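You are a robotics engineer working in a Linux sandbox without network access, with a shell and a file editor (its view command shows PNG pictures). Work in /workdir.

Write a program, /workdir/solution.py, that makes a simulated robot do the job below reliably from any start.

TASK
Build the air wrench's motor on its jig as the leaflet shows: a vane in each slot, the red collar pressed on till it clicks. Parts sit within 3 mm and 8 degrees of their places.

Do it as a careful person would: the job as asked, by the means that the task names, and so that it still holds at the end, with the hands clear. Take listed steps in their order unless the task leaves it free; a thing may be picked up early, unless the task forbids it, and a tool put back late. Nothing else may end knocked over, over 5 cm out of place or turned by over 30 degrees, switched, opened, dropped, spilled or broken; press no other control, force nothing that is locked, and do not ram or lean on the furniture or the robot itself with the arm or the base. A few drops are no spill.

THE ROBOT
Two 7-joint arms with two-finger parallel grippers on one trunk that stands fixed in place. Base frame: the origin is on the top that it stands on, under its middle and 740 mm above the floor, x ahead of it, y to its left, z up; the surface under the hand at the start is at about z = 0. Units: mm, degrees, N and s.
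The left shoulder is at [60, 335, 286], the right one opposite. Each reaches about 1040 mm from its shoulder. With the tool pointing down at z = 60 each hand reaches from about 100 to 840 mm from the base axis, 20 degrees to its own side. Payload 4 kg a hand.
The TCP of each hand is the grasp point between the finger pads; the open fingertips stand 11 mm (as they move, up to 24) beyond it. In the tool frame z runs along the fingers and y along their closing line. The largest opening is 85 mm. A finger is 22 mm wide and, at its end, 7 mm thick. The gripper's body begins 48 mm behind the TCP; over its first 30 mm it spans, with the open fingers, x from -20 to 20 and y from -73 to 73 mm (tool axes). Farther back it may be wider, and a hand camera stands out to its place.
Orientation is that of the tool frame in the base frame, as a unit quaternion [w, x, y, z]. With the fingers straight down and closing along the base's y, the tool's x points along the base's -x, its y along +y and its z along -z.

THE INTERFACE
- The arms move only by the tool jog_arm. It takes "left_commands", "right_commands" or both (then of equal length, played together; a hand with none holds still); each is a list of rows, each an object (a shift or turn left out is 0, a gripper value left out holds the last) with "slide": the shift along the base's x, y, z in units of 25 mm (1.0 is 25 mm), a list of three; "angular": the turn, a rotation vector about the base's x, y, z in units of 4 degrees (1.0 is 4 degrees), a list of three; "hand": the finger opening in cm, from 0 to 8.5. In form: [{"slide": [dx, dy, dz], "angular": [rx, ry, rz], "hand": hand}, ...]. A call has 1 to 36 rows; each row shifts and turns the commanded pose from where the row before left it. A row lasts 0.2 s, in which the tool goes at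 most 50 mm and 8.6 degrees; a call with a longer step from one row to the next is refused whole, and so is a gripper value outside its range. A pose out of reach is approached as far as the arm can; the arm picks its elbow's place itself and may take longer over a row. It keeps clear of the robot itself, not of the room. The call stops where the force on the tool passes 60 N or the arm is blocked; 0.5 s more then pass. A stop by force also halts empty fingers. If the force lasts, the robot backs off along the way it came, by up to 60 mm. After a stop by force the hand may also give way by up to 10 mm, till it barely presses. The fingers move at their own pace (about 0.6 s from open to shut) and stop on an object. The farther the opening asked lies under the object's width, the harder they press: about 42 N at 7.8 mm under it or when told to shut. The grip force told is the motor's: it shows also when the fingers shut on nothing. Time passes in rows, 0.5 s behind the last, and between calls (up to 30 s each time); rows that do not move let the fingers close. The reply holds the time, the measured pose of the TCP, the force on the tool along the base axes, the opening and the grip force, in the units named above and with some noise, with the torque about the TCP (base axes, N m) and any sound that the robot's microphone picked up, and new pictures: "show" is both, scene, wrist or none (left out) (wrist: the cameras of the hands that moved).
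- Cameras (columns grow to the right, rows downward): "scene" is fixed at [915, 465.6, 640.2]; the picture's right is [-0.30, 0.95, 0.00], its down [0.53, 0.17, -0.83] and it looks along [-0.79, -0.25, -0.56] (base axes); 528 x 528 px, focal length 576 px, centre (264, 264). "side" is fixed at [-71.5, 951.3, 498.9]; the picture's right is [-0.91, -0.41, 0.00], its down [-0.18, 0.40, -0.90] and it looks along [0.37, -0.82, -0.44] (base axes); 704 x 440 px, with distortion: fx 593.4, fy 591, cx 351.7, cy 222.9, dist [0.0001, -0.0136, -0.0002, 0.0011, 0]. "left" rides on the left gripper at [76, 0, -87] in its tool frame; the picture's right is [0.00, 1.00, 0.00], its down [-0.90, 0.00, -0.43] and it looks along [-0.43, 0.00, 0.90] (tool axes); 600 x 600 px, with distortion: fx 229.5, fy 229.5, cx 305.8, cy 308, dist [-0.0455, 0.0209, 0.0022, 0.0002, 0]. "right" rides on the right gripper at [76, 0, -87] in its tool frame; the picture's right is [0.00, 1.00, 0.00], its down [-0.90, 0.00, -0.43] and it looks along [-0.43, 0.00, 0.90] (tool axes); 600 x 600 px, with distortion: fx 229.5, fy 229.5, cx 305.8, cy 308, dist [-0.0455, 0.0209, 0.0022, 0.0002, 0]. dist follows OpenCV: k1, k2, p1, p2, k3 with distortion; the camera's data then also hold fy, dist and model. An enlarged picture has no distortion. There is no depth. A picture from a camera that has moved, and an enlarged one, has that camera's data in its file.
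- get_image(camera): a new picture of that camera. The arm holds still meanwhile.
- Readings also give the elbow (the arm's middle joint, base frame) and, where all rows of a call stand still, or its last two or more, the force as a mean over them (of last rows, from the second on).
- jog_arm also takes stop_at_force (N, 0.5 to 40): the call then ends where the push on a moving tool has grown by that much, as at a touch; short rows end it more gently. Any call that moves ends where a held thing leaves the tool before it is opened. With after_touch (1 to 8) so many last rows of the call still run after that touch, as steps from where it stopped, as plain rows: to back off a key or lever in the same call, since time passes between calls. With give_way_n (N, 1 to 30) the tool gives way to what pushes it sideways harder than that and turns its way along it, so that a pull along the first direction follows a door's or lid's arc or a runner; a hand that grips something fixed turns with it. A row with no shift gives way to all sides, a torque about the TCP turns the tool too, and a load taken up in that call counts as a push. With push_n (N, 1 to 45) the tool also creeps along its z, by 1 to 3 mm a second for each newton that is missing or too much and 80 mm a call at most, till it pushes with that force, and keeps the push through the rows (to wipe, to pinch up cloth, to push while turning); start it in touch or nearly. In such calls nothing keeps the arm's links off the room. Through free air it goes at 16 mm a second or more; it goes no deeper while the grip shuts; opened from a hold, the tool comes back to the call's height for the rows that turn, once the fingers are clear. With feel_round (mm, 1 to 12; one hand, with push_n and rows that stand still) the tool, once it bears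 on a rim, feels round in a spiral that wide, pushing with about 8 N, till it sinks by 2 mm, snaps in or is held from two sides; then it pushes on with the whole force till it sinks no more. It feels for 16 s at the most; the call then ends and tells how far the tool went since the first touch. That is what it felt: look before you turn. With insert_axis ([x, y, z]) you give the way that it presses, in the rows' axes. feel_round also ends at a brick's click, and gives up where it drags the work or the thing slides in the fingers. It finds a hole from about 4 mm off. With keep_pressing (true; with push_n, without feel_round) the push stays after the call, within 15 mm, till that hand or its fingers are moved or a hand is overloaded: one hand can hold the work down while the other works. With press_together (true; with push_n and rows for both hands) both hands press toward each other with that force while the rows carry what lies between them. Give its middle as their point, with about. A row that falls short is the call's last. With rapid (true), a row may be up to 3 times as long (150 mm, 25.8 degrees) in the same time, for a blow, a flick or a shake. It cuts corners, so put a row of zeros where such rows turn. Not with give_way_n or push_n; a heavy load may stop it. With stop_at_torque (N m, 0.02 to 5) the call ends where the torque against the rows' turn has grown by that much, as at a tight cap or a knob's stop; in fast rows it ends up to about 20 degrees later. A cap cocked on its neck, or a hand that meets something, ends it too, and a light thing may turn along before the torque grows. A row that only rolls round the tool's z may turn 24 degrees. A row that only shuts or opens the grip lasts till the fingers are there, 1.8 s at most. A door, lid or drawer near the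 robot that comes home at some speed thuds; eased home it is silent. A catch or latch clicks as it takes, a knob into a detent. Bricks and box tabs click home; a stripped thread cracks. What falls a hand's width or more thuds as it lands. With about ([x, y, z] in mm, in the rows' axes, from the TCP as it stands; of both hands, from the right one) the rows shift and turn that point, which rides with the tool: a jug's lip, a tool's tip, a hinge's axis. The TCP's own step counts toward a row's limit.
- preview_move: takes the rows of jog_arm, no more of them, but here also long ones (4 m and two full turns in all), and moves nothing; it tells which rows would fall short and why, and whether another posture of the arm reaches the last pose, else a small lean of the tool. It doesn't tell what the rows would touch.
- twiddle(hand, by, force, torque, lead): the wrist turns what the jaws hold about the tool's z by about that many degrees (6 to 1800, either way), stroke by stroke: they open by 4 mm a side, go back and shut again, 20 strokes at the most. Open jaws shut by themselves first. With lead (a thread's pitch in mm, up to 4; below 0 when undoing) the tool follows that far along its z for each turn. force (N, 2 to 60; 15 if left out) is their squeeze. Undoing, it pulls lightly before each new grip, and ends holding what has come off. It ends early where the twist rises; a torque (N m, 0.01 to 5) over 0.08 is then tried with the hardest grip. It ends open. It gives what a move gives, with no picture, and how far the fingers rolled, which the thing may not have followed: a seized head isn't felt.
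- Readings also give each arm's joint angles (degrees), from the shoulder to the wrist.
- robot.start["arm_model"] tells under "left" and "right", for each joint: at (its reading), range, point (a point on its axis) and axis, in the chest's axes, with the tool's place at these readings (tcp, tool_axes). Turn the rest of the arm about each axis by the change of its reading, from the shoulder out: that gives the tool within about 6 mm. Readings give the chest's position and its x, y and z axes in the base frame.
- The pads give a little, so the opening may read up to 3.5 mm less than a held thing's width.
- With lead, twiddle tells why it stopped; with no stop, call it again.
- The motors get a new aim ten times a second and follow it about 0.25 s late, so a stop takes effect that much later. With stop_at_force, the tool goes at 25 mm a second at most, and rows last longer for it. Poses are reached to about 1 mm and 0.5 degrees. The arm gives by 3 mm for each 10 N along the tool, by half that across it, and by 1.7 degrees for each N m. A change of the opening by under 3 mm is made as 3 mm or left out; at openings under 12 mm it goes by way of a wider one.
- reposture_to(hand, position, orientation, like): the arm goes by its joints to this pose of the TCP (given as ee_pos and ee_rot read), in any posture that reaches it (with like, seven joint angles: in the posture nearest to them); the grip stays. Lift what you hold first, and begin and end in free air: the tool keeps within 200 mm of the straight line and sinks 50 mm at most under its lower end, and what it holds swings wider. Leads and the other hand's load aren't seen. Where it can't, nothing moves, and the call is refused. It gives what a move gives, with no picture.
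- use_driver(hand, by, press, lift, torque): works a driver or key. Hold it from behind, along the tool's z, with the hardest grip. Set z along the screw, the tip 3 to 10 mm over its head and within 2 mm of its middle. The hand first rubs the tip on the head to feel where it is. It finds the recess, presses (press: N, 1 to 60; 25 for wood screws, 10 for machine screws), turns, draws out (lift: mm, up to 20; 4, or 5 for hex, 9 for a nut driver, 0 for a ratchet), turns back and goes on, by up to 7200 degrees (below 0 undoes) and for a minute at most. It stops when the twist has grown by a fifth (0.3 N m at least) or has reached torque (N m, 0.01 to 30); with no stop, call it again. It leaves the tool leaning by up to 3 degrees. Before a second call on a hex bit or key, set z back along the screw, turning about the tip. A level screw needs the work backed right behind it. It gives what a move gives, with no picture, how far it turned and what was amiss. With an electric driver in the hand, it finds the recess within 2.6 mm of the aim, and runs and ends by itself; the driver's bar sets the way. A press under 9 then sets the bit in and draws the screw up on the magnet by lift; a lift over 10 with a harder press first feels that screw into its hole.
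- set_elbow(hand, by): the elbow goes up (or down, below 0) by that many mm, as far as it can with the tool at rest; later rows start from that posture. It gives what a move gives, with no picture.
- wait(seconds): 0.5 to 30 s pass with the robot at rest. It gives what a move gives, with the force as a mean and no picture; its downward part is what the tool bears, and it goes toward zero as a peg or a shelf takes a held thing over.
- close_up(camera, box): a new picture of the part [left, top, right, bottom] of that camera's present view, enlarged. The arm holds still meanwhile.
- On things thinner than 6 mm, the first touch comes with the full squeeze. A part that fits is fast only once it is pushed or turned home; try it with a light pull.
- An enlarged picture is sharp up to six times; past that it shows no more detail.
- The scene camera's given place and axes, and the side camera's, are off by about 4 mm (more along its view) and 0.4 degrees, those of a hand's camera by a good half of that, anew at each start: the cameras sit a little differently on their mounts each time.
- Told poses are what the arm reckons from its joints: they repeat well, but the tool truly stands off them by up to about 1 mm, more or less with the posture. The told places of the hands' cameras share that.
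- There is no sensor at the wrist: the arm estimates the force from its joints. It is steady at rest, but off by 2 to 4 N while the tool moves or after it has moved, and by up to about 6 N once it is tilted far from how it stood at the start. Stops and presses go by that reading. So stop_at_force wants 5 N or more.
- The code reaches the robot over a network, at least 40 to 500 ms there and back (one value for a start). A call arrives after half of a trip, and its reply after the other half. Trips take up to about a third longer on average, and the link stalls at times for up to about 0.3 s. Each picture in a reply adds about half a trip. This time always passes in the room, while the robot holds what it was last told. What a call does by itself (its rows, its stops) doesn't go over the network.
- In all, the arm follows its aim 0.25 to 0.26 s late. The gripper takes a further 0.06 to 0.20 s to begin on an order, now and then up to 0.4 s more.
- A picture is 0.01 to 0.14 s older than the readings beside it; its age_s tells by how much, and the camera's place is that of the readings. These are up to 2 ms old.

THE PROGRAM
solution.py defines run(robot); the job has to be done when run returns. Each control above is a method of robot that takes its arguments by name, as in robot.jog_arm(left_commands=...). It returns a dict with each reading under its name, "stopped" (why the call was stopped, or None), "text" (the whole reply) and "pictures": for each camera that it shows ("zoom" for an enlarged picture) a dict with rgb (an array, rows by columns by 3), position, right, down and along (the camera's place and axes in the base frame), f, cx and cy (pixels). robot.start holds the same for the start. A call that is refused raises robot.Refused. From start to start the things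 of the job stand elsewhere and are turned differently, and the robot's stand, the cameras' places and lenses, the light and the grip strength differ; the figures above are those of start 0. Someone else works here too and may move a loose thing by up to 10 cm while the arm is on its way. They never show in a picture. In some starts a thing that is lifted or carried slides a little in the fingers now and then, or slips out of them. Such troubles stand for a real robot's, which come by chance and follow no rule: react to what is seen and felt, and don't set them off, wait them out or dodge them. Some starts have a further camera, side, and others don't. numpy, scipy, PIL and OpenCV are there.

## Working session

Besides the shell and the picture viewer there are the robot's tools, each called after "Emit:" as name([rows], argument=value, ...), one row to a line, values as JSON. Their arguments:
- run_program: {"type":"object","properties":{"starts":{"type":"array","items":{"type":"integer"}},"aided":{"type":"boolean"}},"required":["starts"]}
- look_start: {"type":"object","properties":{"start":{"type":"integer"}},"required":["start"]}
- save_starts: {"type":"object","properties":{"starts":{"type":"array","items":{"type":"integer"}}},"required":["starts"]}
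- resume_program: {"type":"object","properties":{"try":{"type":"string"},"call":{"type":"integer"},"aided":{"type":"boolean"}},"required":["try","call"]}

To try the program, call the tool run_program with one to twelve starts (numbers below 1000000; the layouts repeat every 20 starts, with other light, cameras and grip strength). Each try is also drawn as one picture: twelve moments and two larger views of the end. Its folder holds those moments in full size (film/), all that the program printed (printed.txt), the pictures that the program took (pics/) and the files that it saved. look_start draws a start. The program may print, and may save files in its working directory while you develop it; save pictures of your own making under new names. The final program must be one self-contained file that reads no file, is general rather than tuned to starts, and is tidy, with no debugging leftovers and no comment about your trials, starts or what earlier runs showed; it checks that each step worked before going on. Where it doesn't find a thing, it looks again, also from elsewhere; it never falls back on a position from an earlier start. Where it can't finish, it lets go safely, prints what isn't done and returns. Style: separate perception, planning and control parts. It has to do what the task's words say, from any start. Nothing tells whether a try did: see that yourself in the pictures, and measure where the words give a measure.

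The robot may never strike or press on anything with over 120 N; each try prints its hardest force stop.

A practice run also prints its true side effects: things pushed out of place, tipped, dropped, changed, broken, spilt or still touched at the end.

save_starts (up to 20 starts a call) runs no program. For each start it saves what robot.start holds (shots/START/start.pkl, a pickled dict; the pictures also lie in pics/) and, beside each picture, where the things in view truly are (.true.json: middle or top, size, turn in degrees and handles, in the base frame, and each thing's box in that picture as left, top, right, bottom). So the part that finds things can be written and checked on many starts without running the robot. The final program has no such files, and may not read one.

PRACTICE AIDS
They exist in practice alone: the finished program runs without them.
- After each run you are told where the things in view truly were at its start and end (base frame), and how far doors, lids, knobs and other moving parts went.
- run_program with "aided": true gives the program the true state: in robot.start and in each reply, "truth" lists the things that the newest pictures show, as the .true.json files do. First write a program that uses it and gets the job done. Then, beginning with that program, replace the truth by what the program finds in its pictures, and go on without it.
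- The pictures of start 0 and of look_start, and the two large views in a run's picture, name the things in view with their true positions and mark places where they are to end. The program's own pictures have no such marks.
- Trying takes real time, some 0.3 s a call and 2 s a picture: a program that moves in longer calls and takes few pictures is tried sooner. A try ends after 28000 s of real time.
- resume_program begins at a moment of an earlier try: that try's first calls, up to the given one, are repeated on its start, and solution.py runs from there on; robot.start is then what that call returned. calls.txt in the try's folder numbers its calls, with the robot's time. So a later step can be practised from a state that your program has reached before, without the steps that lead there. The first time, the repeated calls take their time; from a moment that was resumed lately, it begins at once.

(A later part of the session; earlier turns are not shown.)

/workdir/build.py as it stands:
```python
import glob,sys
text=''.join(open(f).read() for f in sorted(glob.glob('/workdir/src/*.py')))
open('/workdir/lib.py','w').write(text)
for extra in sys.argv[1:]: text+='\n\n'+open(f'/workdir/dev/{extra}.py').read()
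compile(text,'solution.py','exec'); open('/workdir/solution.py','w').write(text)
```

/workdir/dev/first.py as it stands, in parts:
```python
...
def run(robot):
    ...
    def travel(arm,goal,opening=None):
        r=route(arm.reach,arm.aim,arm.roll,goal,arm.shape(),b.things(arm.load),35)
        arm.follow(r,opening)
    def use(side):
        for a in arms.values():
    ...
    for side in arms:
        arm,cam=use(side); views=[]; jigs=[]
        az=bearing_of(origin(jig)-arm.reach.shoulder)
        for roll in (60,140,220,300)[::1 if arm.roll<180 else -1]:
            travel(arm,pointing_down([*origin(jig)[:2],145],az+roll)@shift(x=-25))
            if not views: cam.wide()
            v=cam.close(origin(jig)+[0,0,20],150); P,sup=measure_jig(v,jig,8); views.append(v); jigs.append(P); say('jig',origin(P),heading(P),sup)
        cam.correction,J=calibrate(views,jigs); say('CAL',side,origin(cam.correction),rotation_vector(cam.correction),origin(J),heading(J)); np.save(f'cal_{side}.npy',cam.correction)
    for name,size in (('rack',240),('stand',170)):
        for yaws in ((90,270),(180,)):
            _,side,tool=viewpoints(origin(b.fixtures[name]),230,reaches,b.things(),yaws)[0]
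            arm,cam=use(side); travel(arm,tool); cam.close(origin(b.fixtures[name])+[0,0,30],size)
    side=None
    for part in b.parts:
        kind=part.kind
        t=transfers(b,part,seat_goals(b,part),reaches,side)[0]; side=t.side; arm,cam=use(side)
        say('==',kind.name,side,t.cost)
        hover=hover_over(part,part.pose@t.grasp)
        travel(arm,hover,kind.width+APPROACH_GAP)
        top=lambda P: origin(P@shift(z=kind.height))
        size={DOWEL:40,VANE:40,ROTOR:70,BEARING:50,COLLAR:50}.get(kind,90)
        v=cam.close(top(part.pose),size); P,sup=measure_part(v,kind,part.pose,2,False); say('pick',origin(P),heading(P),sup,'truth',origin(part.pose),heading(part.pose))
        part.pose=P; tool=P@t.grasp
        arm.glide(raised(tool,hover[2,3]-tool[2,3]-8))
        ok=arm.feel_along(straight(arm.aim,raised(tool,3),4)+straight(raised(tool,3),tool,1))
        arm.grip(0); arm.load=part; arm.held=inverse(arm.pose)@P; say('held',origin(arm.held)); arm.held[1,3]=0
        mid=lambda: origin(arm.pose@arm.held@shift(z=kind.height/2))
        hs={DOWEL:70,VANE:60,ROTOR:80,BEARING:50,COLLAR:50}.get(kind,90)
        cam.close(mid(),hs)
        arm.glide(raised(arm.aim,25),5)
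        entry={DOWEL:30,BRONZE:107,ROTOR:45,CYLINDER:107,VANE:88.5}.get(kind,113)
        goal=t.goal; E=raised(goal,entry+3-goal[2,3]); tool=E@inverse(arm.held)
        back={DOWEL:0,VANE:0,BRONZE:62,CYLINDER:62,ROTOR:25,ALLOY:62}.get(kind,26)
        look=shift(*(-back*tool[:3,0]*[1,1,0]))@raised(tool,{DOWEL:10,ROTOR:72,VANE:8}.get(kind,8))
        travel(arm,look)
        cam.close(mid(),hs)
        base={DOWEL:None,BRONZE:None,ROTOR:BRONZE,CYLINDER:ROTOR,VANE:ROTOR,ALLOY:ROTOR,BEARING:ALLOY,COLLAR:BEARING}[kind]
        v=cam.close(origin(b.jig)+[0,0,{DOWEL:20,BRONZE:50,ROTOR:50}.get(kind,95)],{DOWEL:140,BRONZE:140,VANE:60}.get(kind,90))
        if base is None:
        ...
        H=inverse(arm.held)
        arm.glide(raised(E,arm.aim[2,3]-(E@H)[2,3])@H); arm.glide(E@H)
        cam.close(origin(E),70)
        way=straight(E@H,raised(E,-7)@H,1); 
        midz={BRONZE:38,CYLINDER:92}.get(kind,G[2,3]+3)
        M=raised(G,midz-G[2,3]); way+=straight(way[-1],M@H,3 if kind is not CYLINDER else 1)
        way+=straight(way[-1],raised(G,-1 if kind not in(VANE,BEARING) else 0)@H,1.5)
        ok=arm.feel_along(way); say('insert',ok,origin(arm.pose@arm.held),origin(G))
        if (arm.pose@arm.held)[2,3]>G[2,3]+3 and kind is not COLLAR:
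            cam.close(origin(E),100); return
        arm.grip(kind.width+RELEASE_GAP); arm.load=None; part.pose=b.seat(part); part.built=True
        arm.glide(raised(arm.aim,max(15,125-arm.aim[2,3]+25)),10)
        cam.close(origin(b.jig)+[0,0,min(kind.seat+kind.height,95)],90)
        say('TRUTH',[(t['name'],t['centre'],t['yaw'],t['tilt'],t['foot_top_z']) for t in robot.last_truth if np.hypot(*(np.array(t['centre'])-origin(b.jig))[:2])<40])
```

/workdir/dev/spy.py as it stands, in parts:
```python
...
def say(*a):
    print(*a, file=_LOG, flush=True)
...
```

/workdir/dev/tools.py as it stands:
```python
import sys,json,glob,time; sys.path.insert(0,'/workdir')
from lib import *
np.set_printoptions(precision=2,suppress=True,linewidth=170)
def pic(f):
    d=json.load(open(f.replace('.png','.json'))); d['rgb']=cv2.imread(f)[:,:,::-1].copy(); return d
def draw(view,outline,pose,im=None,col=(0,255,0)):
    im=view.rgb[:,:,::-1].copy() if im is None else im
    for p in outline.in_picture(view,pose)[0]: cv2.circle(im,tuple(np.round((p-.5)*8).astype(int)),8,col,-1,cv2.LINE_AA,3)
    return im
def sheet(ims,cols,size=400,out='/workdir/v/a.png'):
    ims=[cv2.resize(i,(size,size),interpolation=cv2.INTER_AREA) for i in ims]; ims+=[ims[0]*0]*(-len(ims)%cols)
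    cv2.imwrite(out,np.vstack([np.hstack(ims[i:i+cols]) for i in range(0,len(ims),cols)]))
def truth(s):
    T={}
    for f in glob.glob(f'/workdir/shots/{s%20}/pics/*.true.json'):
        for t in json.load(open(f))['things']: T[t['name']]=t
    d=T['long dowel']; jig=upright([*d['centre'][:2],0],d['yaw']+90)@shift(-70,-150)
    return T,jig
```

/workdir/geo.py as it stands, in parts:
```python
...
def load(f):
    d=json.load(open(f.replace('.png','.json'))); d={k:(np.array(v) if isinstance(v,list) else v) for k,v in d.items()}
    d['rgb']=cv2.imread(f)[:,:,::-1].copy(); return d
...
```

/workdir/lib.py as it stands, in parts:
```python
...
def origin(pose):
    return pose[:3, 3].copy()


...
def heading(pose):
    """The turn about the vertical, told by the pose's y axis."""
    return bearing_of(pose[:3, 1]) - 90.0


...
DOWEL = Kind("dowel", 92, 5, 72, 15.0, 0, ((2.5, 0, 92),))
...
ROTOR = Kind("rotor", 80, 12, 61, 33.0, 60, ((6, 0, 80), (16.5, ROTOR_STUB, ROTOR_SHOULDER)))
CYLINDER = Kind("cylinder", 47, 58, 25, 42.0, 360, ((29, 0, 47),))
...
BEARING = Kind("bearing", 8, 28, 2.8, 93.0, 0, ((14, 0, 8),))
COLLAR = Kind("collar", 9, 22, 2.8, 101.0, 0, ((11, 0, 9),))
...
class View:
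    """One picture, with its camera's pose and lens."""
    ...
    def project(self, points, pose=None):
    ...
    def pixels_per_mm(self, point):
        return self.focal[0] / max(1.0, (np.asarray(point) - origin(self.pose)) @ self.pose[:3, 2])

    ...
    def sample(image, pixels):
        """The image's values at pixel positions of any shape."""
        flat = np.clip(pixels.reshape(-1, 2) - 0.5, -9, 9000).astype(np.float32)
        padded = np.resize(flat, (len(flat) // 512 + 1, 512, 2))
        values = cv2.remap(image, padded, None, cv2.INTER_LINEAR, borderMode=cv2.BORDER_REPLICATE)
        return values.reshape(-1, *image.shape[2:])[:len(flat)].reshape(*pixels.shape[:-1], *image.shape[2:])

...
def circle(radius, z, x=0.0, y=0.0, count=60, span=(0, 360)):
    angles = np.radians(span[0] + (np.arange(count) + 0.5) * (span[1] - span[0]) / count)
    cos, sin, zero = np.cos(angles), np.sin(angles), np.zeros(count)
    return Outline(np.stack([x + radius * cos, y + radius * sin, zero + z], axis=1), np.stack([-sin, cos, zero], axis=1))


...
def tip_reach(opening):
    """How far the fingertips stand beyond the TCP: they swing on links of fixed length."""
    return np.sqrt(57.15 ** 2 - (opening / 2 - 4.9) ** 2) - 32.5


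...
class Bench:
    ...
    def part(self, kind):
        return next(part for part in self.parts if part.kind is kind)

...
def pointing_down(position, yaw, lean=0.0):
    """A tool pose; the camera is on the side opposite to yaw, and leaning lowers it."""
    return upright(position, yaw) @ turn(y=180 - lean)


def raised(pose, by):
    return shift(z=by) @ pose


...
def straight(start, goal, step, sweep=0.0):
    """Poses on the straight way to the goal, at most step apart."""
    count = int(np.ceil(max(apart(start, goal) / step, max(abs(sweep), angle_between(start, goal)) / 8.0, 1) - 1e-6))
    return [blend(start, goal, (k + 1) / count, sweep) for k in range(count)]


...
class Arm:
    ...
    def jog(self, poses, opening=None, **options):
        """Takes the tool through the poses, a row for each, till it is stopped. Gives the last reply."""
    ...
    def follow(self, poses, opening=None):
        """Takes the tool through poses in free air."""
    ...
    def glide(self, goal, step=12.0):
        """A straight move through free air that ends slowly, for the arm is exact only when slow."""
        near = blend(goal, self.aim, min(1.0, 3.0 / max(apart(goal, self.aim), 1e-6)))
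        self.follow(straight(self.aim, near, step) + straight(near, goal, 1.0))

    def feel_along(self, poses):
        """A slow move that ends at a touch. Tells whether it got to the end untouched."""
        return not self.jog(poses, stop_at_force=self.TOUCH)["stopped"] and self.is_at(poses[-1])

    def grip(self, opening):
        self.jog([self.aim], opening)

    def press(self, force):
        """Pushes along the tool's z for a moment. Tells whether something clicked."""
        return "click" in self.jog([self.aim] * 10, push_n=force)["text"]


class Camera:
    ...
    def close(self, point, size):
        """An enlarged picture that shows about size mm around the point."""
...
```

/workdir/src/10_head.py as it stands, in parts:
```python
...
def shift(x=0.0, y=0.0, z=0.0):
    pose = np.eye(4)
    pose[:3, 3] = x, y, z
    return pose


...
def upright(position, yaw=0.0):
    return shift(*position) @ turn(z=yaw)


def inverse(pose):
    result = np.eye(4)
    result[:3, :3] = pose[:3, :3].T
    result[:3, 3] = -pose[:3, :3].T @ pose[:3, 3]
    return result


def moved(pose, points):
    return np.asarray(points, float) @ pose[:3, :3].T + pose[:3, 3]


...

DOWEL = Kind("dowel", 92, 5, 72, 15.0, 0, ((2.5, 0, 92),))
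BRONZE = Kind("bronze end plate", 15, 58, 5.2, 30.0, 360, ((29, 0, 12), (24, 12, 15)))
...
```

```bash
cd /workdir && sed -i 's/DOWEL = Kind("dowel", 92, 5, 72, 15.0/DOWEL = Kind("dowel", 92, 5, 72, 14.0/' src/10_head.py && python3 build.py && cat >> dev/tools.py <<'E'
def ortho(v,P,z,half,res=.2):
    gx=np.arange(-half[0],half[0],res)+res/2; gy=np.arange(-half[1],half[1],res)+res/2
    X,Y=np.meshgrid(gx,gy); pts=moved(P,np.dstack([X,Y,X*0+z]))
    return View.sample(v.rgb,v.project(pts))[:,:,::-1].copy()
E
cat > /tmp/g.py <<'E'
import sys; sys.path.insert(0,'/workdir/dev')
from tools import *
d='runs/008_start3/'; C={s:np.load(d+f'cal_{s}.npy') for s in('left','right')}
V={n:View(pic(d+f'pics/{n}_zoom.png'),C[s]) for n,s in(('030','left'),('032','left'),('037','right'),('042','left'))}
jig=upright([245,10,0],0)
def peaks(v,P,a,b,axis,z):
    # edge positions along a line
    t=np.arange(a,b,.05); pts=np.zeros((len(t),3)); pts[:,axis[0]]=t; pts[:,2]=z
    prof=0
    for o in axis[1]:
        pts[:,1-axis[0]]=o; prof=prof+View.sample(v.tones,v.project(moved(P,pts)))
    g=np.linalg.norm(np.gradient(prof,axis=0),axis=1); g/=g.max()
    return [round(t[i],1) for i in range(8,len(t)-8) if g[i]==g[i-8:i+9].max() and g[i]>.1]
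for name,P,ns,h in(('rack',jig@shift(-45,-195),('030','032'),(30,112)),('stand',jig@shift(70,180),('037','042'),(32,68))):
  for z in (6,10,20,24,28):
    for n in ns: print(name,z,n,'x',peaks(V[n],P,-h[0],h[0],(0,np.arange(-4,5)),z),'y',peaks(V[n],P,-h[1],h[1],(1,np.arange(5,9)),z))
# bolts by triangulation
def bolt(v,p):
    uv=v.project(np.array(p)); g=v.rgb.sum(2).astype(float); x,y=uv.astype(int); w=g[y-14:y+15,x-14:x+15]; m=(w>(w.max()+np.median(w))/2)&(v.rgb[y-14:y+15,x-14:x+15,0]>.85*v.rgb[y-14:y+15,x-14:x+15,1]); yy,xx=np.nonzero(m); return np.array([xx.mean()+x-14+.5,yy.mean()+y-14+.5]),np.sqrt(m.sum()/np.pi)/v.pixels_per_mm(p)
for P,ns,b in((jig@shift(-45,-195),('030','032'),(17,100)),(jig@shift(70,180),('037','042'),(20,55))):
  for i in(-1,1):
    for j in(-1,1):
      p=moved(P,[i*b[0],j*b[1],9]); o=[bolt(V[n],p) for n in ns]
      q=least_squares(lambda q:np.concatenate([V[n].project(q)-u[0] for n,u in zip(ns,o)]),p).x; print(moved(inverse(P),q),[round(u[1],1) for u in o])
E
python3 /tmp/g.py
```

```text
rack 6 030 x [np.float64(-24.0), np.float64(-22.2), np.float64(-21.2), np.float64(-16.3), np.float64(-12.4), np.float64(12.1), np.float64(13.1), np.float64(18.1), np.float64(21.0), np.float64(21.9), np.float64(24.0)] y [np.float64(-99.5), np.float64(-98.7), np.float64(-91.4), np.float64(100.7)]
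rack 6 032 x [np.float64(-23.8), np.float64(-22.0), np.float64(-20.9), np.float64(-16.5), np.float64(-14.4), np.float64(10.2), np.float64(11.9), np.float64(18.0), np.float64(21.1), np.float64(22.4), np.float64(24.1), np.float64(25.3)] y [np.float64(-99.7), np.float64(-94.7), np.float64(-93.8), np.float64(94.2), np.float64(99.3), np.float64(100.2)]
rack 10 030 x [np.float64(-23.7), np.float64(-22.0), np.float64(-20.9), np.float64(-16.1), np.float64(-12.4), np.float64(12.1), np.float64(17.7), np.float64(20.7), np.float64(21.6), np.float64(23.7)] y [np.float64(-98.9), np.float64(-97.9), np.float64(-90.7), np.float64(98.9)]
rack 10 032 x [np.float64(-23.1), np.float64(-21.0), np.float64(-20.3), np.float64(-15.8), np.float64(-13.5), np.float64(10.4), np.float64(12.3), np.float64(18.0), np.float64(21.4), np.float64(22.4), np.float64(24.6), np.float64(25.6)] y [np.float64(-98.4), np.float64(-97.5), np.float64(-92.6), np.float64(93.0), np.float64(99.0)]
rack 20 030 x [np.float64(-22.8), np.float64(-21.1), np.float64(-20.2), np.float64(-15.6), np.float64(-11.9), np.float64(11.7), np.float64(17.2), np.float64(20.1), np.float64(21.0), np.float64(23.0)] y [np.float64(-97.1), np.float64(-96.2), np.float64(-89.3), np.float64(93.8)]
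rack 20 032 x [np.float64(-20.6), np.float64(-18.8), np.float64(-18.0), np.float64(-13.9), np.float64(-11.8), np.float64(11.5), np.float64(13.2), np.float64(18.8), np.float64(22.0), np.float64(23.3), np.float64(25.0), np.float64(26.3)] y [np.float64(-95.2), np.float64(-94.1), np.float64(-89.7), np.float64(-20.9), np.float64(90.1), np.float64(95.7)]
rack 24 030 x [np.float64(-22.6), np.float64(-20.8), np.float64(-19.7), np.float64(-15.3), np.float64(-11.7), np.float64(11.6), np.float64(16.8), np.float64(19.7), np.float64(20.7), np.float64(22.7)] y [np.float64(-96.3), np.float64(-88.6), np.float64(92.1)]
rack 24 032 x [np.float64(-19.8), np.float64(-18.1), np.float64(-17.3), np.float64(-12.9), np.float64(-11.1), np.float64(12.2), np.float64(13.5), np.float64(19.2), np.float64(22.4), np.float64(23.6), np.float64(25.5), np.float64(26.6)] y [np.float64(-93.9), np.float64(-92.8), np.float64(-88.4), np.float64(-20.6), np.float64(89.0), np.float64(94.5)]
rack 28 030 x [np.float64(-22.3), np.float64(-20.5), np.float64(-19.5), np.float64(-15.0), np.float64(-11.5), np.float64(11.5), np.float64(16.7), np.float64(19.5), np.float64(20.5), np.float64(22.4)] y [np.float64(-95.7), np.float64(-94.7), np.float64(-88.0), np.float64(90.2)]
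rack 28 032 x [np.float64(-18.8), np.float64(-17.2), np.float64(-16.3), np.float64(-12.2), np.float64(-10.3), np.float64(12.5), np.float64(14.2), np.float64(22.6), np.float64(23.9), np.float64(26.8)] y [np.float64(-92.5), np.float64(-91.6), np.float64(-87.3), np.float64(87.8), np.float64(93.2)]
stand 6 037 x [np.float64(-30.2), np.float64(-29.2), np.float64(-28.4), np.float64(-22.8), np.float64(-19.9), np.float64(17.7), np.float64(26.1), np.float64(26.9), np.float64(28.3), np.float64(29.6)] y [np.float64(-57.0), np.float64(-55.9), np.float64(-49.9), np.float64(30.5), np.float64(32.2), np.float64(36.7), np.float64(38.1), np.float64(39.1), np.float64(55.9), np.float64(57.2), np.float64(66.9)]
stand 6 042 x [np.float64(-28.2), np.float64(-21.4), np.float64(15.9), np.float64(17.7), np.float64(26.8), np.float64(27.9), np.float64(31.5)] y [np.float64(-56.3), np.float64(-55.4), np.float64(-46.6), np.float64(58.4)]
stand 10 037 x [np.float64(-29.9), np.float64(-28.8), np.float64(-28.0), np.float64(-22.5), np.float64(-19.6), np.float64(17.4), np.float64(25.8), np.float64(26.6), np.float64(28.0), np.float64(29.1)] y [np.float64(-55.7), np.float64(-54.5), np.float64(-48.9), np.float64(30.7), np.float64(32.3), np.float64(36.9), np.float64(38.3), np.float64(39.3), np.float64(55.8), np.float64(57.0), np.float64(57.6), np.float64(66.6), np.float64(67.4)]
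stand 10 042 x [np.float64(-27.2), np.float64(-26.6), np.float64(-21.0), np.float64(-20.5), np.float64(16.3), np.float64(18.0), np.float64(27.0), np.float64(28.2), np.float64(31.6)] y [np.float64(-55.5), np.float64(-54.8), np.float64(-46.0), np.float64(57.7), np.float64(66.8)]
stand 20 037 x [np.float64(-29.0), np.float64(-27.9), np.float64(-27.1), np.float64(-22.2), np.float64(-19.1), np.float64(16.8), np.float64(17.5), np.float64(24.9), np.float64(25.7), np.float64(28.1)] y [np.float64(-52.2), np.float64(-51.3), np.float64(-45.6), np.float64(31.5), np.float64(37.2), np.float64(38.7), np.float64(55.4), np.float64(56.6), np.float64(58.1), np.float64(66.7)]
stand 20 042 x [np.float64(-24.8), np.float64(-18.4), np.float64(17.2), np.float64(18.8), np.float64(27.7), np.float64(28.6)] y [np.float64(-53.7), np.float64(-52.9), np.float64(-44.4), np.float64(31.9), np.float64(40.0), np.float64(55.8), np.float64(64.5)]
stand 24 037 x [np.float64(-28.7), np.float64(-27.6), np.float64(-26.8), np.float64(-21.9), np.float64(-18.8), np.float64(16.6), np.float64(17.3), np.float64(24.5), np.float64(25.3), np.float64(26.5), np.float64(27.8), np.float64(28.3)] y [np.float64(-51.0), np.float64(-50.1), np.float64(-44.5), np.float64(31.7), np.float64(32.6), np.float64(38.8), np.float64(55.2), np.float64(56.4), np.float64(57.9), np.float64(65.6), np.float64(66.4), np.float64(67.4)]
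stand 24 042 x [np.float64(-23.8), np.float64(-23.2), np.float64(-17.5), np.float64(17.5), np.float64(17.5), np.float64(19.2), np.float64(27.9), np.float64(28.9)] y [np.float64(-52.9), np.float64(-52.2), np.float64(-43.8), np.float64(30.6), np.float64(31.5), np.float64(40.0), np.float64(55.1), np.float64(63.7)]
stand 28 037 x [np.float64(-28.3), np.float64(-27.2), np.float64(-26.5), np.float64(-21.6), np.float64(-18.6), np.float64(16.3), np.float64(24.1), np.float64(24.9), np.float64(26.2), np.float64(27.8)] y [np.float64(-49.6), np.float64(-48.6), np.float64(-43.2), np.float64(32.7), np.float64(33.7), np.float64(38.9), np.float64(55.2), np.float64(56.3), np.float64(57.7), np.float64(65.3), np.float64(66.1), np.float64(67.1)]
stand 28 042 x [np.float64(-22.9), np.float64(-22.3), np.float64(-16.7), np.float64(18.0), np.float64(19.5), np.float64(28.0), np.float64(29.0)] y [np.float64(-52.2), np.float64(-51.4), np.float64(-43.2), np.float64(29.9), np.float64(31.1), np.float64(39.9), np.float64(54.4), np.float64(62.8)]
[-16.34 -96.54   3.59] [np.float64(0.6), np.float64(1.9)]
[-16.73  95.08   8.04] [np.float64(1.5), np.float64(2.0)]
[ 16.44 -96.41   4.54] [np.float64(0.6), np.float64(1.7)]
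[15.58 95.28  8.19] [np.float64(1.9), np.float64(2.0)]
[-22.92 -52.36   5.99] [np.float64(2.0), np.float64(1.6)]
[-15.39  52.48  44.27] [np.float64(2.1), np.float64(0.8)]
[ 21.55 -52.07   6.48] [np.float64(2.1), np.float64(1.7)]
[19.55 55.03 14.84] [np.float64(1.2), np.float64(1.7)]
```

```bash
cd /workdir && cat > /tmp/g2.py <<'E'
exec(open('/tmp/g.py').read().split('def peaks')[0])
P=jig@shift(70,180); ims=[]
for n in('037','042'):
  for z in (5,20,26):
    im=np.clip(ortho(V[n],P,z,(36,68),.15).astype(int)*2,0,255).astype(np.uint8)
    for x in range(-30,31,10):
        for y in range(-60,61,10): cv2.circle(im,(int((x+36)/.15),int((y+68)/.15)),1,(0,255,0),-1)
    ims.append(im)
cv2.imwrite('v/a.png',cv2.resize(np.hstack(ims),None,fx=.66,fy=.66,interpolation=cv2.INTER_AREA))
E
python3 /tmp/g2.py
```

```text
(no output)
```

View /workdir/v/a.png

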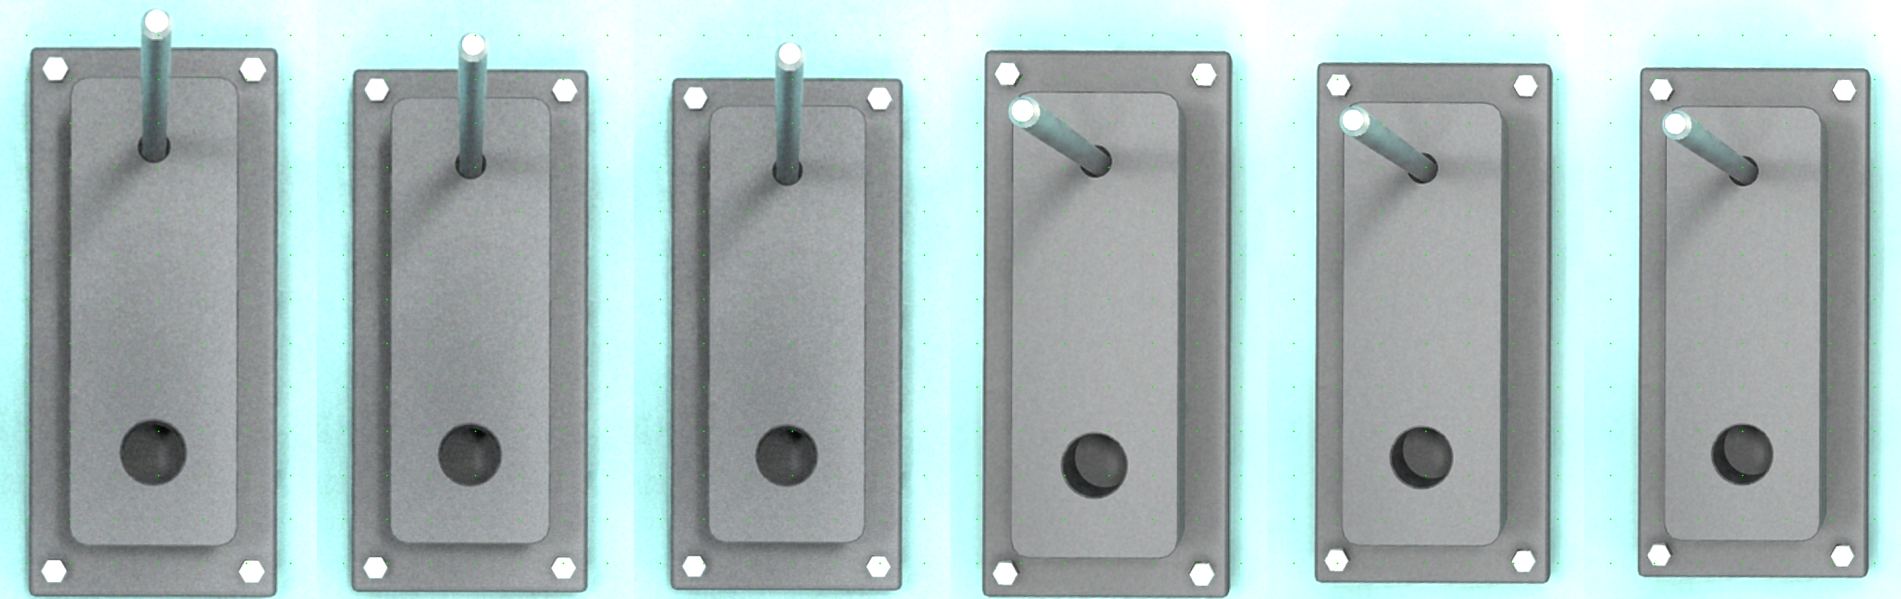

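```bash
cd /workdir
python3 - <<'E'
p='dev/first.py'; s=open(p).read()
a=s.index("    for name,size in (('rack'"); b=s.index("    side=None\n")
s=s[:a]+s[b:]
s=s.replace("BRONZE:107,ROTOR:45,CYLINDER:107","BRONZE:106,ROTOR:45,CYLINDER:106")
s=s.replace("""        if (arm.pose@arm.held)[2,3]>G[2,3]+3 and kind is not COLLAR:
            cam.close(origin(E),100); return
""","""        if (arm.pose@arm.held)[2,3]>G[2,3]+2:
            cam.close(origin(arm.pose@arm.held),80)
            if (arm.pose@arm.held)[2,3]>entry-2: return
            arm.jog(straight(arm.aim,raised(G,-3)@H,1.5),stop_at_force=20); say('pushed',origin(arm.pose@arm.held))
            if (arm.pose@arm.held)[2,3]>G[2,3]+3 and kind not in (COLLAR,DOWEL,BEARING): return
""")
s=s.replace("""        say('TRUTH'""","""        if kind in (DOWEL,BEARING,COLLAR):
            w=0 if kind is DOWEL else 14
            arm.grip(w); T0=pointing_down(origin(part.pose)+[0,0,kind.height+tip_reach(w)],heading(jig)+round((heading(arm.aim)-heading(jig))/180)*180 if kind is not DOWEL else heading(arm.aim))
            arm.glide(raised(T0,22)); arm.feel_along(straight(arm.aim,raised(T0,-2),1.5)); say('top',arm.pose[2,3]-tip_reach(w))
            for f in (15,30,45): say('press',f,arm.press(f),arm.pose[2,3]-tip_reach(w))
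            arm.glide(raised(T0,40),10); cam.close(origin(part.pose)+[0,0,kind.height],70)
        say('TRUTH'""")
s=s.replace("        arm.follow(r,opening)\n","""        arm.follow(r,opening)
""")
open(p,'w').write(s)
E
python3 build.py spy first
```

```text
(no output)
```

Emit:
run_program(starts=[3], aided=true)

```text
start 3: the program crashed; ended at 108 s after 57 calls; force stops 0; side effects: vm rear is still touched; picture: runs/012_start3/film.png
truly, at the start (base frame, mm): long dowel middle [315.0, 160.0, 54.0], turned -90.0 degrees; bronze end plate middle [369.0, 336.0, 8.0], turned 65.0 degrees; slotted rotor middle [323.0, -38.0, 40.0], turned 93.0 degrees; motor cylinder middle [216.0, 354.0, 24.0], turned 130.0 degrees; fibre vane middle [200.0, -110.0, 30.0], turned -90.0 degrees; fibre vane middle [200.0, -140.0, 30.0], turned -90.0 degrees; fibre vane middle [200.0, -170.0, 30.0], turned -90.0 degrees; fibre vane middle [200.0, -200.0, 30.0], turned -90.0 degrees; fibre vane middle [200.0, -230.0, 30.0], turned -90.0 degrees; alloy end plate middle [325.0, -339.0, 6.0], turned -102.0 degrees; rotor bearing middle [379.0, 89.0, 4.0], turned -138.0 degrees; snap collar middle [34.0, -212.0, 5.0], turned -56.0 degrees; leaflet middle [533.0, -1.0, 133.0], turned -92.0 degrees; tool oil tin middle [607.0, -550.0, 55.0], turned -76.0 degrees
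truly, at the end (base frame, mm): long dowel middle [268.0, 9.0, 60.0], turned -86.0 degrees; bronze end plate middle [315.0, 51.0, 136.0], turned -71.0 degrees; slotted rotor middle [323.0, -38.0, 40.0], turned 93.0 degrees; motor cylinder middle [216.0, 354.0, 24.0], turned 130.0 degrees; fibre vane middle [200.0, -110.0, 30.0], turned -90.0 degrees; fibre vane middle [200.0, -140.0, 30.0], turned -90.0 degrees; fibre vane middle [200.0, -170.0, 30.0], turned -90.0 degrees; fibre vane middle [200.0, -200.0, 30.0], turned -90.0 degrees; fibre vane middle [200.0, -230.0, 30.0], turned -90.0 degrees; fibre vane middle [200.0, -260.0, 30.0], turned -90.0 degrees; alloy end plate middle [325.0, -339.0, 6.0], turned -102.0 degrees; rotor bearing middle [379.0, 89.0, 4.0], turned -138.0 degrees; snap collar middle [34.0, -212.0, 5.0], turned -56.0 degrees; leaflet middle [533.0, -1.0, 133.0], turned -92.0 degrees
Traceback (most recent call last):
  File "solution.py", line 1126, in run
    travel(arm,look)
    ~~~~~~^^^^^^^^^^
  File "solution.py", line 1088, in travel
    arm.follow(r,opening)
    ~~~~~~~~~~^^^^^^^^^^^
  File "solution.py", line 985, in follow
    raise Setback(f"the {self.side} arm didn't get through: {stopped or 'out of reach'}")
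<run_path>.Setback: the left arm didn't get through: out of reach
```

```bash
cd /workdir; sed -n '/== dowel/,$p' runs/012_start3/log.txt | grep -v close_up | sed 's/ q \[[^]]*\]//' | cut -c1-400
```

```text
== dowel right 0.7198404526064706
  #21 t38.6 r n5  1.9 [315.5, 159.0, 137.8] F [2.1, -2.9, -1.5] w 19.6 0.0  
pick [313.46 160.84   8.  ] 0.0 1.0 truth [315. 160.   8.] 0.0
  #23 t40.3 r n4   [313.4, 160.5, 130.4] F [1.6, -1.9, 0.9] w 19.6 0.0  
  #24 t42.7 r n9 {'stop_at_force': 7.0}  [313.4, 160.2, 104.3] F [0.8, -0.9, 0.5] w 19.6 0.0  
  #25 t44.0 r n1  0.0 [313.4, 160.2, 104.2] F [0.8, -0.9, 0.4] w 4.8 29.5  
held [-0.14 -0.82 96.2 ]
  #27 t46.4 r n8   [314.6, 160.5, 129.5] F [2.2, -0.7, 0.2] w 4.8 29.9  
  #28 t49.8 r n13   [268.5, 9.7, 139.0] F [0.0, -0.3, -0.4] w 4.8 30.1  
jig [244.26  10.33   0.  ] 0.1344573931026929 0.7112476825714111
  #31 t51.3 r n2   [267.4, 10.2, 138.7] F [0.6, -0.7, -0.5] w 4.8 29.7  
  #32 t52.7 r n4   [267.1, 10.3, 129.1] F [2.3, -1.9, 0.1] w 4.8 29.9  
  #34 t55.5 r n13 {'stop_at_force': 7.0}  [267.3, 11.1, 122.2] F [0.0, -2.1, -2.1] w 4.8 29.6 stopped in row 10 (right hand): TOUCH 
insert False [266.81  11.27  26.  ] [267.26  10.38  14.  ]
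  #36 t58.5 r n11 {'stop_at_force': 20}  [268.1, 10.5, 113.1] F [-0.4, -0.5, 11.4] w 4.8 30.0  
pushed [268.22  10.7   16.9 ]
  #37 t60.1 r n1  1.4 [268.1, 10.4, 113.0] F [0.6, -0.3, -0.1] w 14.0 0.0  
  #38 t62.1 r n7   [267.7, 9.3, 150.4] F [0.0, -0.6, -0.4] w 14.0 0.2  
  #40 t63.3 r n1  0.0 [267.7, 9.4, 150.3] F [-0.1, -0.6, -0.4] w 0.0 25.8  
  #41 t64.8 r n4   [266.6, 9.8, 152.3] F [-0.1, -0.2, -0.9] w 0.0 26.1  
  #42 t68.8 r n16 {'stop_at_force': 7.0}  [267.6, 10.0, 132.3] F [2.3, -1.9, 0.5] w 0.0 26.3 stopped in row 16 (right hand): TOUCH 
top 107.86044871971681
  #43 t71.4 r n10 {'push_n': 15}  [269.5, 11.7, 129.4] F [1.0, -1.8, 15.0] w 0.0 22.8  
press 15 False 104.96044871971681
  #44 t74.1 r n10 {'push_n': 30}  [271.0, 12.8, 129.1] F [0.1, -2.2, 29.1] w 0.0 22.9  
press 30 False 104.6604487197168
  #45 t76.7 r n10 {'push_n': 45}  [272.1, 13.8, 129.1] F [-1.8, -2.4, 47.1] w 0.0 23.1  
press 45 False 104.6604487197168
  #46 t78.7 r n7   [262.9, 6.4, 148.3] F [-0.2, -1.3, -1.1] w 0.0 26.1  
  #47 t80.5 r n6   [266.7, 10.9, 171.2] F [0.7, -0.4, -0.7] w 0.0 26.9  
TRUTH [('long dowel', [268.0, 9.0, 60.0], -86.0, 1, [14.0, 106.0])]
  #49 t86.2 r n18   [116.4, -556.0, 329.4] F [1.0, -3.1, 0.4] w 0.0 26.8  
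== bronze end plate left 5.504638753263765
  #50 t94.0 l n32  7.2 [373.4, 334.2, 45.1] F [-0.2, -0.8, 0.1] w 72.4 0.1  
pick [369.53 336.45   0.  ] -205.43673634595774 0.6337583065032959 truth [369. 336.   0.] -205.00000000000003
  #52 t95.8 l n4   [373.2, 334.5, 37.2] F [0.1, -0.4, -0.6] w 72.4 0.1  
  #53 t97.6 l n6 {'stop_at_force': 7.0}  [373.3, 334.5, 25.3] F [-1.4, -0.8, -0.2] w 72.4 0.0  
  #54 t99.3 l n1  0.0 [373.4, 334.6, 25.3] F [-0.4, -1.0, -0.1] w 58.0 32.5  
held [-4.32  0.09 25.29]
  #56 t102.5 l n8   [372.9, 334.1, 49.9] F [-0.6, -1.1, -3.8] w 58.0 33.1  
  #57 t107.7 l n26   [310.8, 49.7, 153.9] F [-1.4, -2.1, -4.4] w 58.0 32.7  ['left hand out of reach, approached as far as the arm can: row 22 (row 22: joint 1 at its end (1 is at the shoulder); short by 7.0 mm and 4.0 degrees)']
```

```bash
cd /workdir && grep -E ' n([0-9]{2}|[5-9]) ' runs/012_start3/log.txt | grep -v 'push_n\|stop_at' | sed 's/ F \[.* q / q /' | cut -c1-120; python3 - <<'E'
import pickle
for s in range(20):
    st=pickle.load(open(f'/workdir/shots/{s}/start.pkl','rb')); print(s,[round(q) for q in st['left_joint angles']],[round(q) for q in st['right_joint angles']])
E
```

```text
  #1 t4.1 r n17   [115.8, -556.9, 330.0] q [-154, 36, -123, 110, 30, 92, 71]  
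  #2 t6.5 l n8   [270.3, 10.0, 145.0] q [36, 25, -28, 111, 16, 47, 108]  
  #5 t9.7 l n10   [249.5, 34.4, 145.1] q [51, 19, -8, 118, 4, 43, 40]  
  #7 t12.8 l n11   [222.1, 19.5, 144.7] q [69, 19, 9, 118, -4, 43, -37]  
  #9 t15.7 l n10   [232.6, -10.9, 145.3] q [85, 24, 30, 113, -16, 47, -106]  
  #11 t22.0 l n22   [121.8, 557.7, 329.6] q [6, -26, 52, 112, 20, 85, -154]  
  #12 t26.2 r n18   [271.3, 11.2, 144.3] q [-106, -26, -153, 108, -15, 49, 142]  
  #15 t29.6 r n11   [250.2, -14.4, 144.5] q [-89, -27, -132, 114, -27, 50, 73]  
  #17 t32.5 r n10   [222.9, 0.6, 145.0] q [-73, -37, -110, 114, -41, 59, 3]  
  #19 t35.7 r n11   [232.5, 31.2, 144.9] q [-72, -44, -105, 108, -47, 67, -74]  
  #21 t38.6 r n5  1.9 [315.5, 159.0, 137.8] q [-91, -54, -119, 76, -47, 76, -58]  
  #27 t46.4 r n8   [314.6, 160.5, 129.5] q [-91, -55, -119, 77, -48, 75, -57]  
  #28 t49.8 r n13   [268.5, 9.7, 139.0] q [-82, -40, -114, 109, -42, 61, -44]  
  #38 t62.1 r n7   [267.7, 9.3, 150.4] q [-80, -39, -112, 108, -41, 63, -45]  
  #46 t78.7 r n7   [262.9, 6.4, 148.3] q [-80, -40, -111, 108, -42, 64, -44]  
  #47 t80.5 r n6   [266.7, 10.9, 171.2] q [-78, -38, -108, 106, -40, 66, -46]  
  #49 t86.2 r n18   [116.4, -556.0, 329.4] q [-79, -10, -2, 111, 0, 79, -86]  
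  #50 t94.0 l n32  7.2 [373.4, 334.2, 45.1] q [129, -62, 102, 132, 75, 63, -49]  
  #56 t102.5 l n8   [372.9, 334.1, 49.9] q [128, -61, 101, 132, 74, 63, -48]  
  #57 t107.7 l n26   [310.8, 49.7, 153.9] q [176, -54, 91, 115, 57, 75, 56]  ['left hand out of reach, approached as far
0 [-4, 9, 26, 98, -4, 73, -150] [50, 27, 0, 82, 0, 71, 130]
1 [16, 22, 42, 83, -15, 80, -154] [34, 16, -10, 90, 3, 74, 136]
2 [11, 32, 42, 82, -21, 75, -148] [13, 25, -27, 86, 12, 72, 138]
3 [13, 23, -26, 84, 10, 75, 140] [-41, 41, -84, 94, 41, 83, 132]
4 [-28, 26, -58, 85, 22, 82, 150] [9, 22, -31, 82, 12, 79, 139]
5 [6, 24, -34, 88, 14, 72, 138] [-45, 42, -88, 96, 42, 84, 133]
6 [18, 34, -21, 52, 12, 95, 145] [120, -32, 73, 102, 30, 88, 130]
7 [22, 25, 56, 92, -21, 75, -143] [45, 21, -1, 85, 0, 74, 134]
8 [16, 13, 45, 92, -9, 79, -150] [48, 24, 0, 82, 0, 74, 132]
9 [15, 24, -26, 82, 11, 76, 139] [-44, 32, -81, 88, 32, 87, 143]
10 [10, 11, 38, 91, -7, 81, -151] [45, 20, -1, 75, 0, 85, 134]
11 [-46, 21, -83, 96, 22, 82, 141] [6, 24, -34, 87, 14, 74, 138]
12 [40, 47, 2, 37, -2, 95, 141] [11, 22, 48, 86, -17, 79, -142]
13 [-1, 12, 25, 98, -5, 71, -153] [47, 22, 0, 82, 0, 75, 133]
14 [39, 22, -8, 89, 3, 70, 132] [32, 28, 66, 81, -25, 87, -147]
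15 [25, 14, -19, 87, 4, 80, 136] [-49, 38, -90, 93, 38, 88, 137]
16 [8, 24, -31, 91, 13, 69, 138] [-47, 35, -87, 90, 36, 89, 139]
17 [14, 25, -27, 84, 12, 73, 138] [-45, 42, -88, 97, 42, 83, 132]
18 [1, 18, 38, 86, -11, 81, -142] [49, 23, 0, 69, 0, 88, 131]
19 [11, 36, -28, 71, 17, 77, 141] [25, 16, 52, 95, -13, 75, -151]
```

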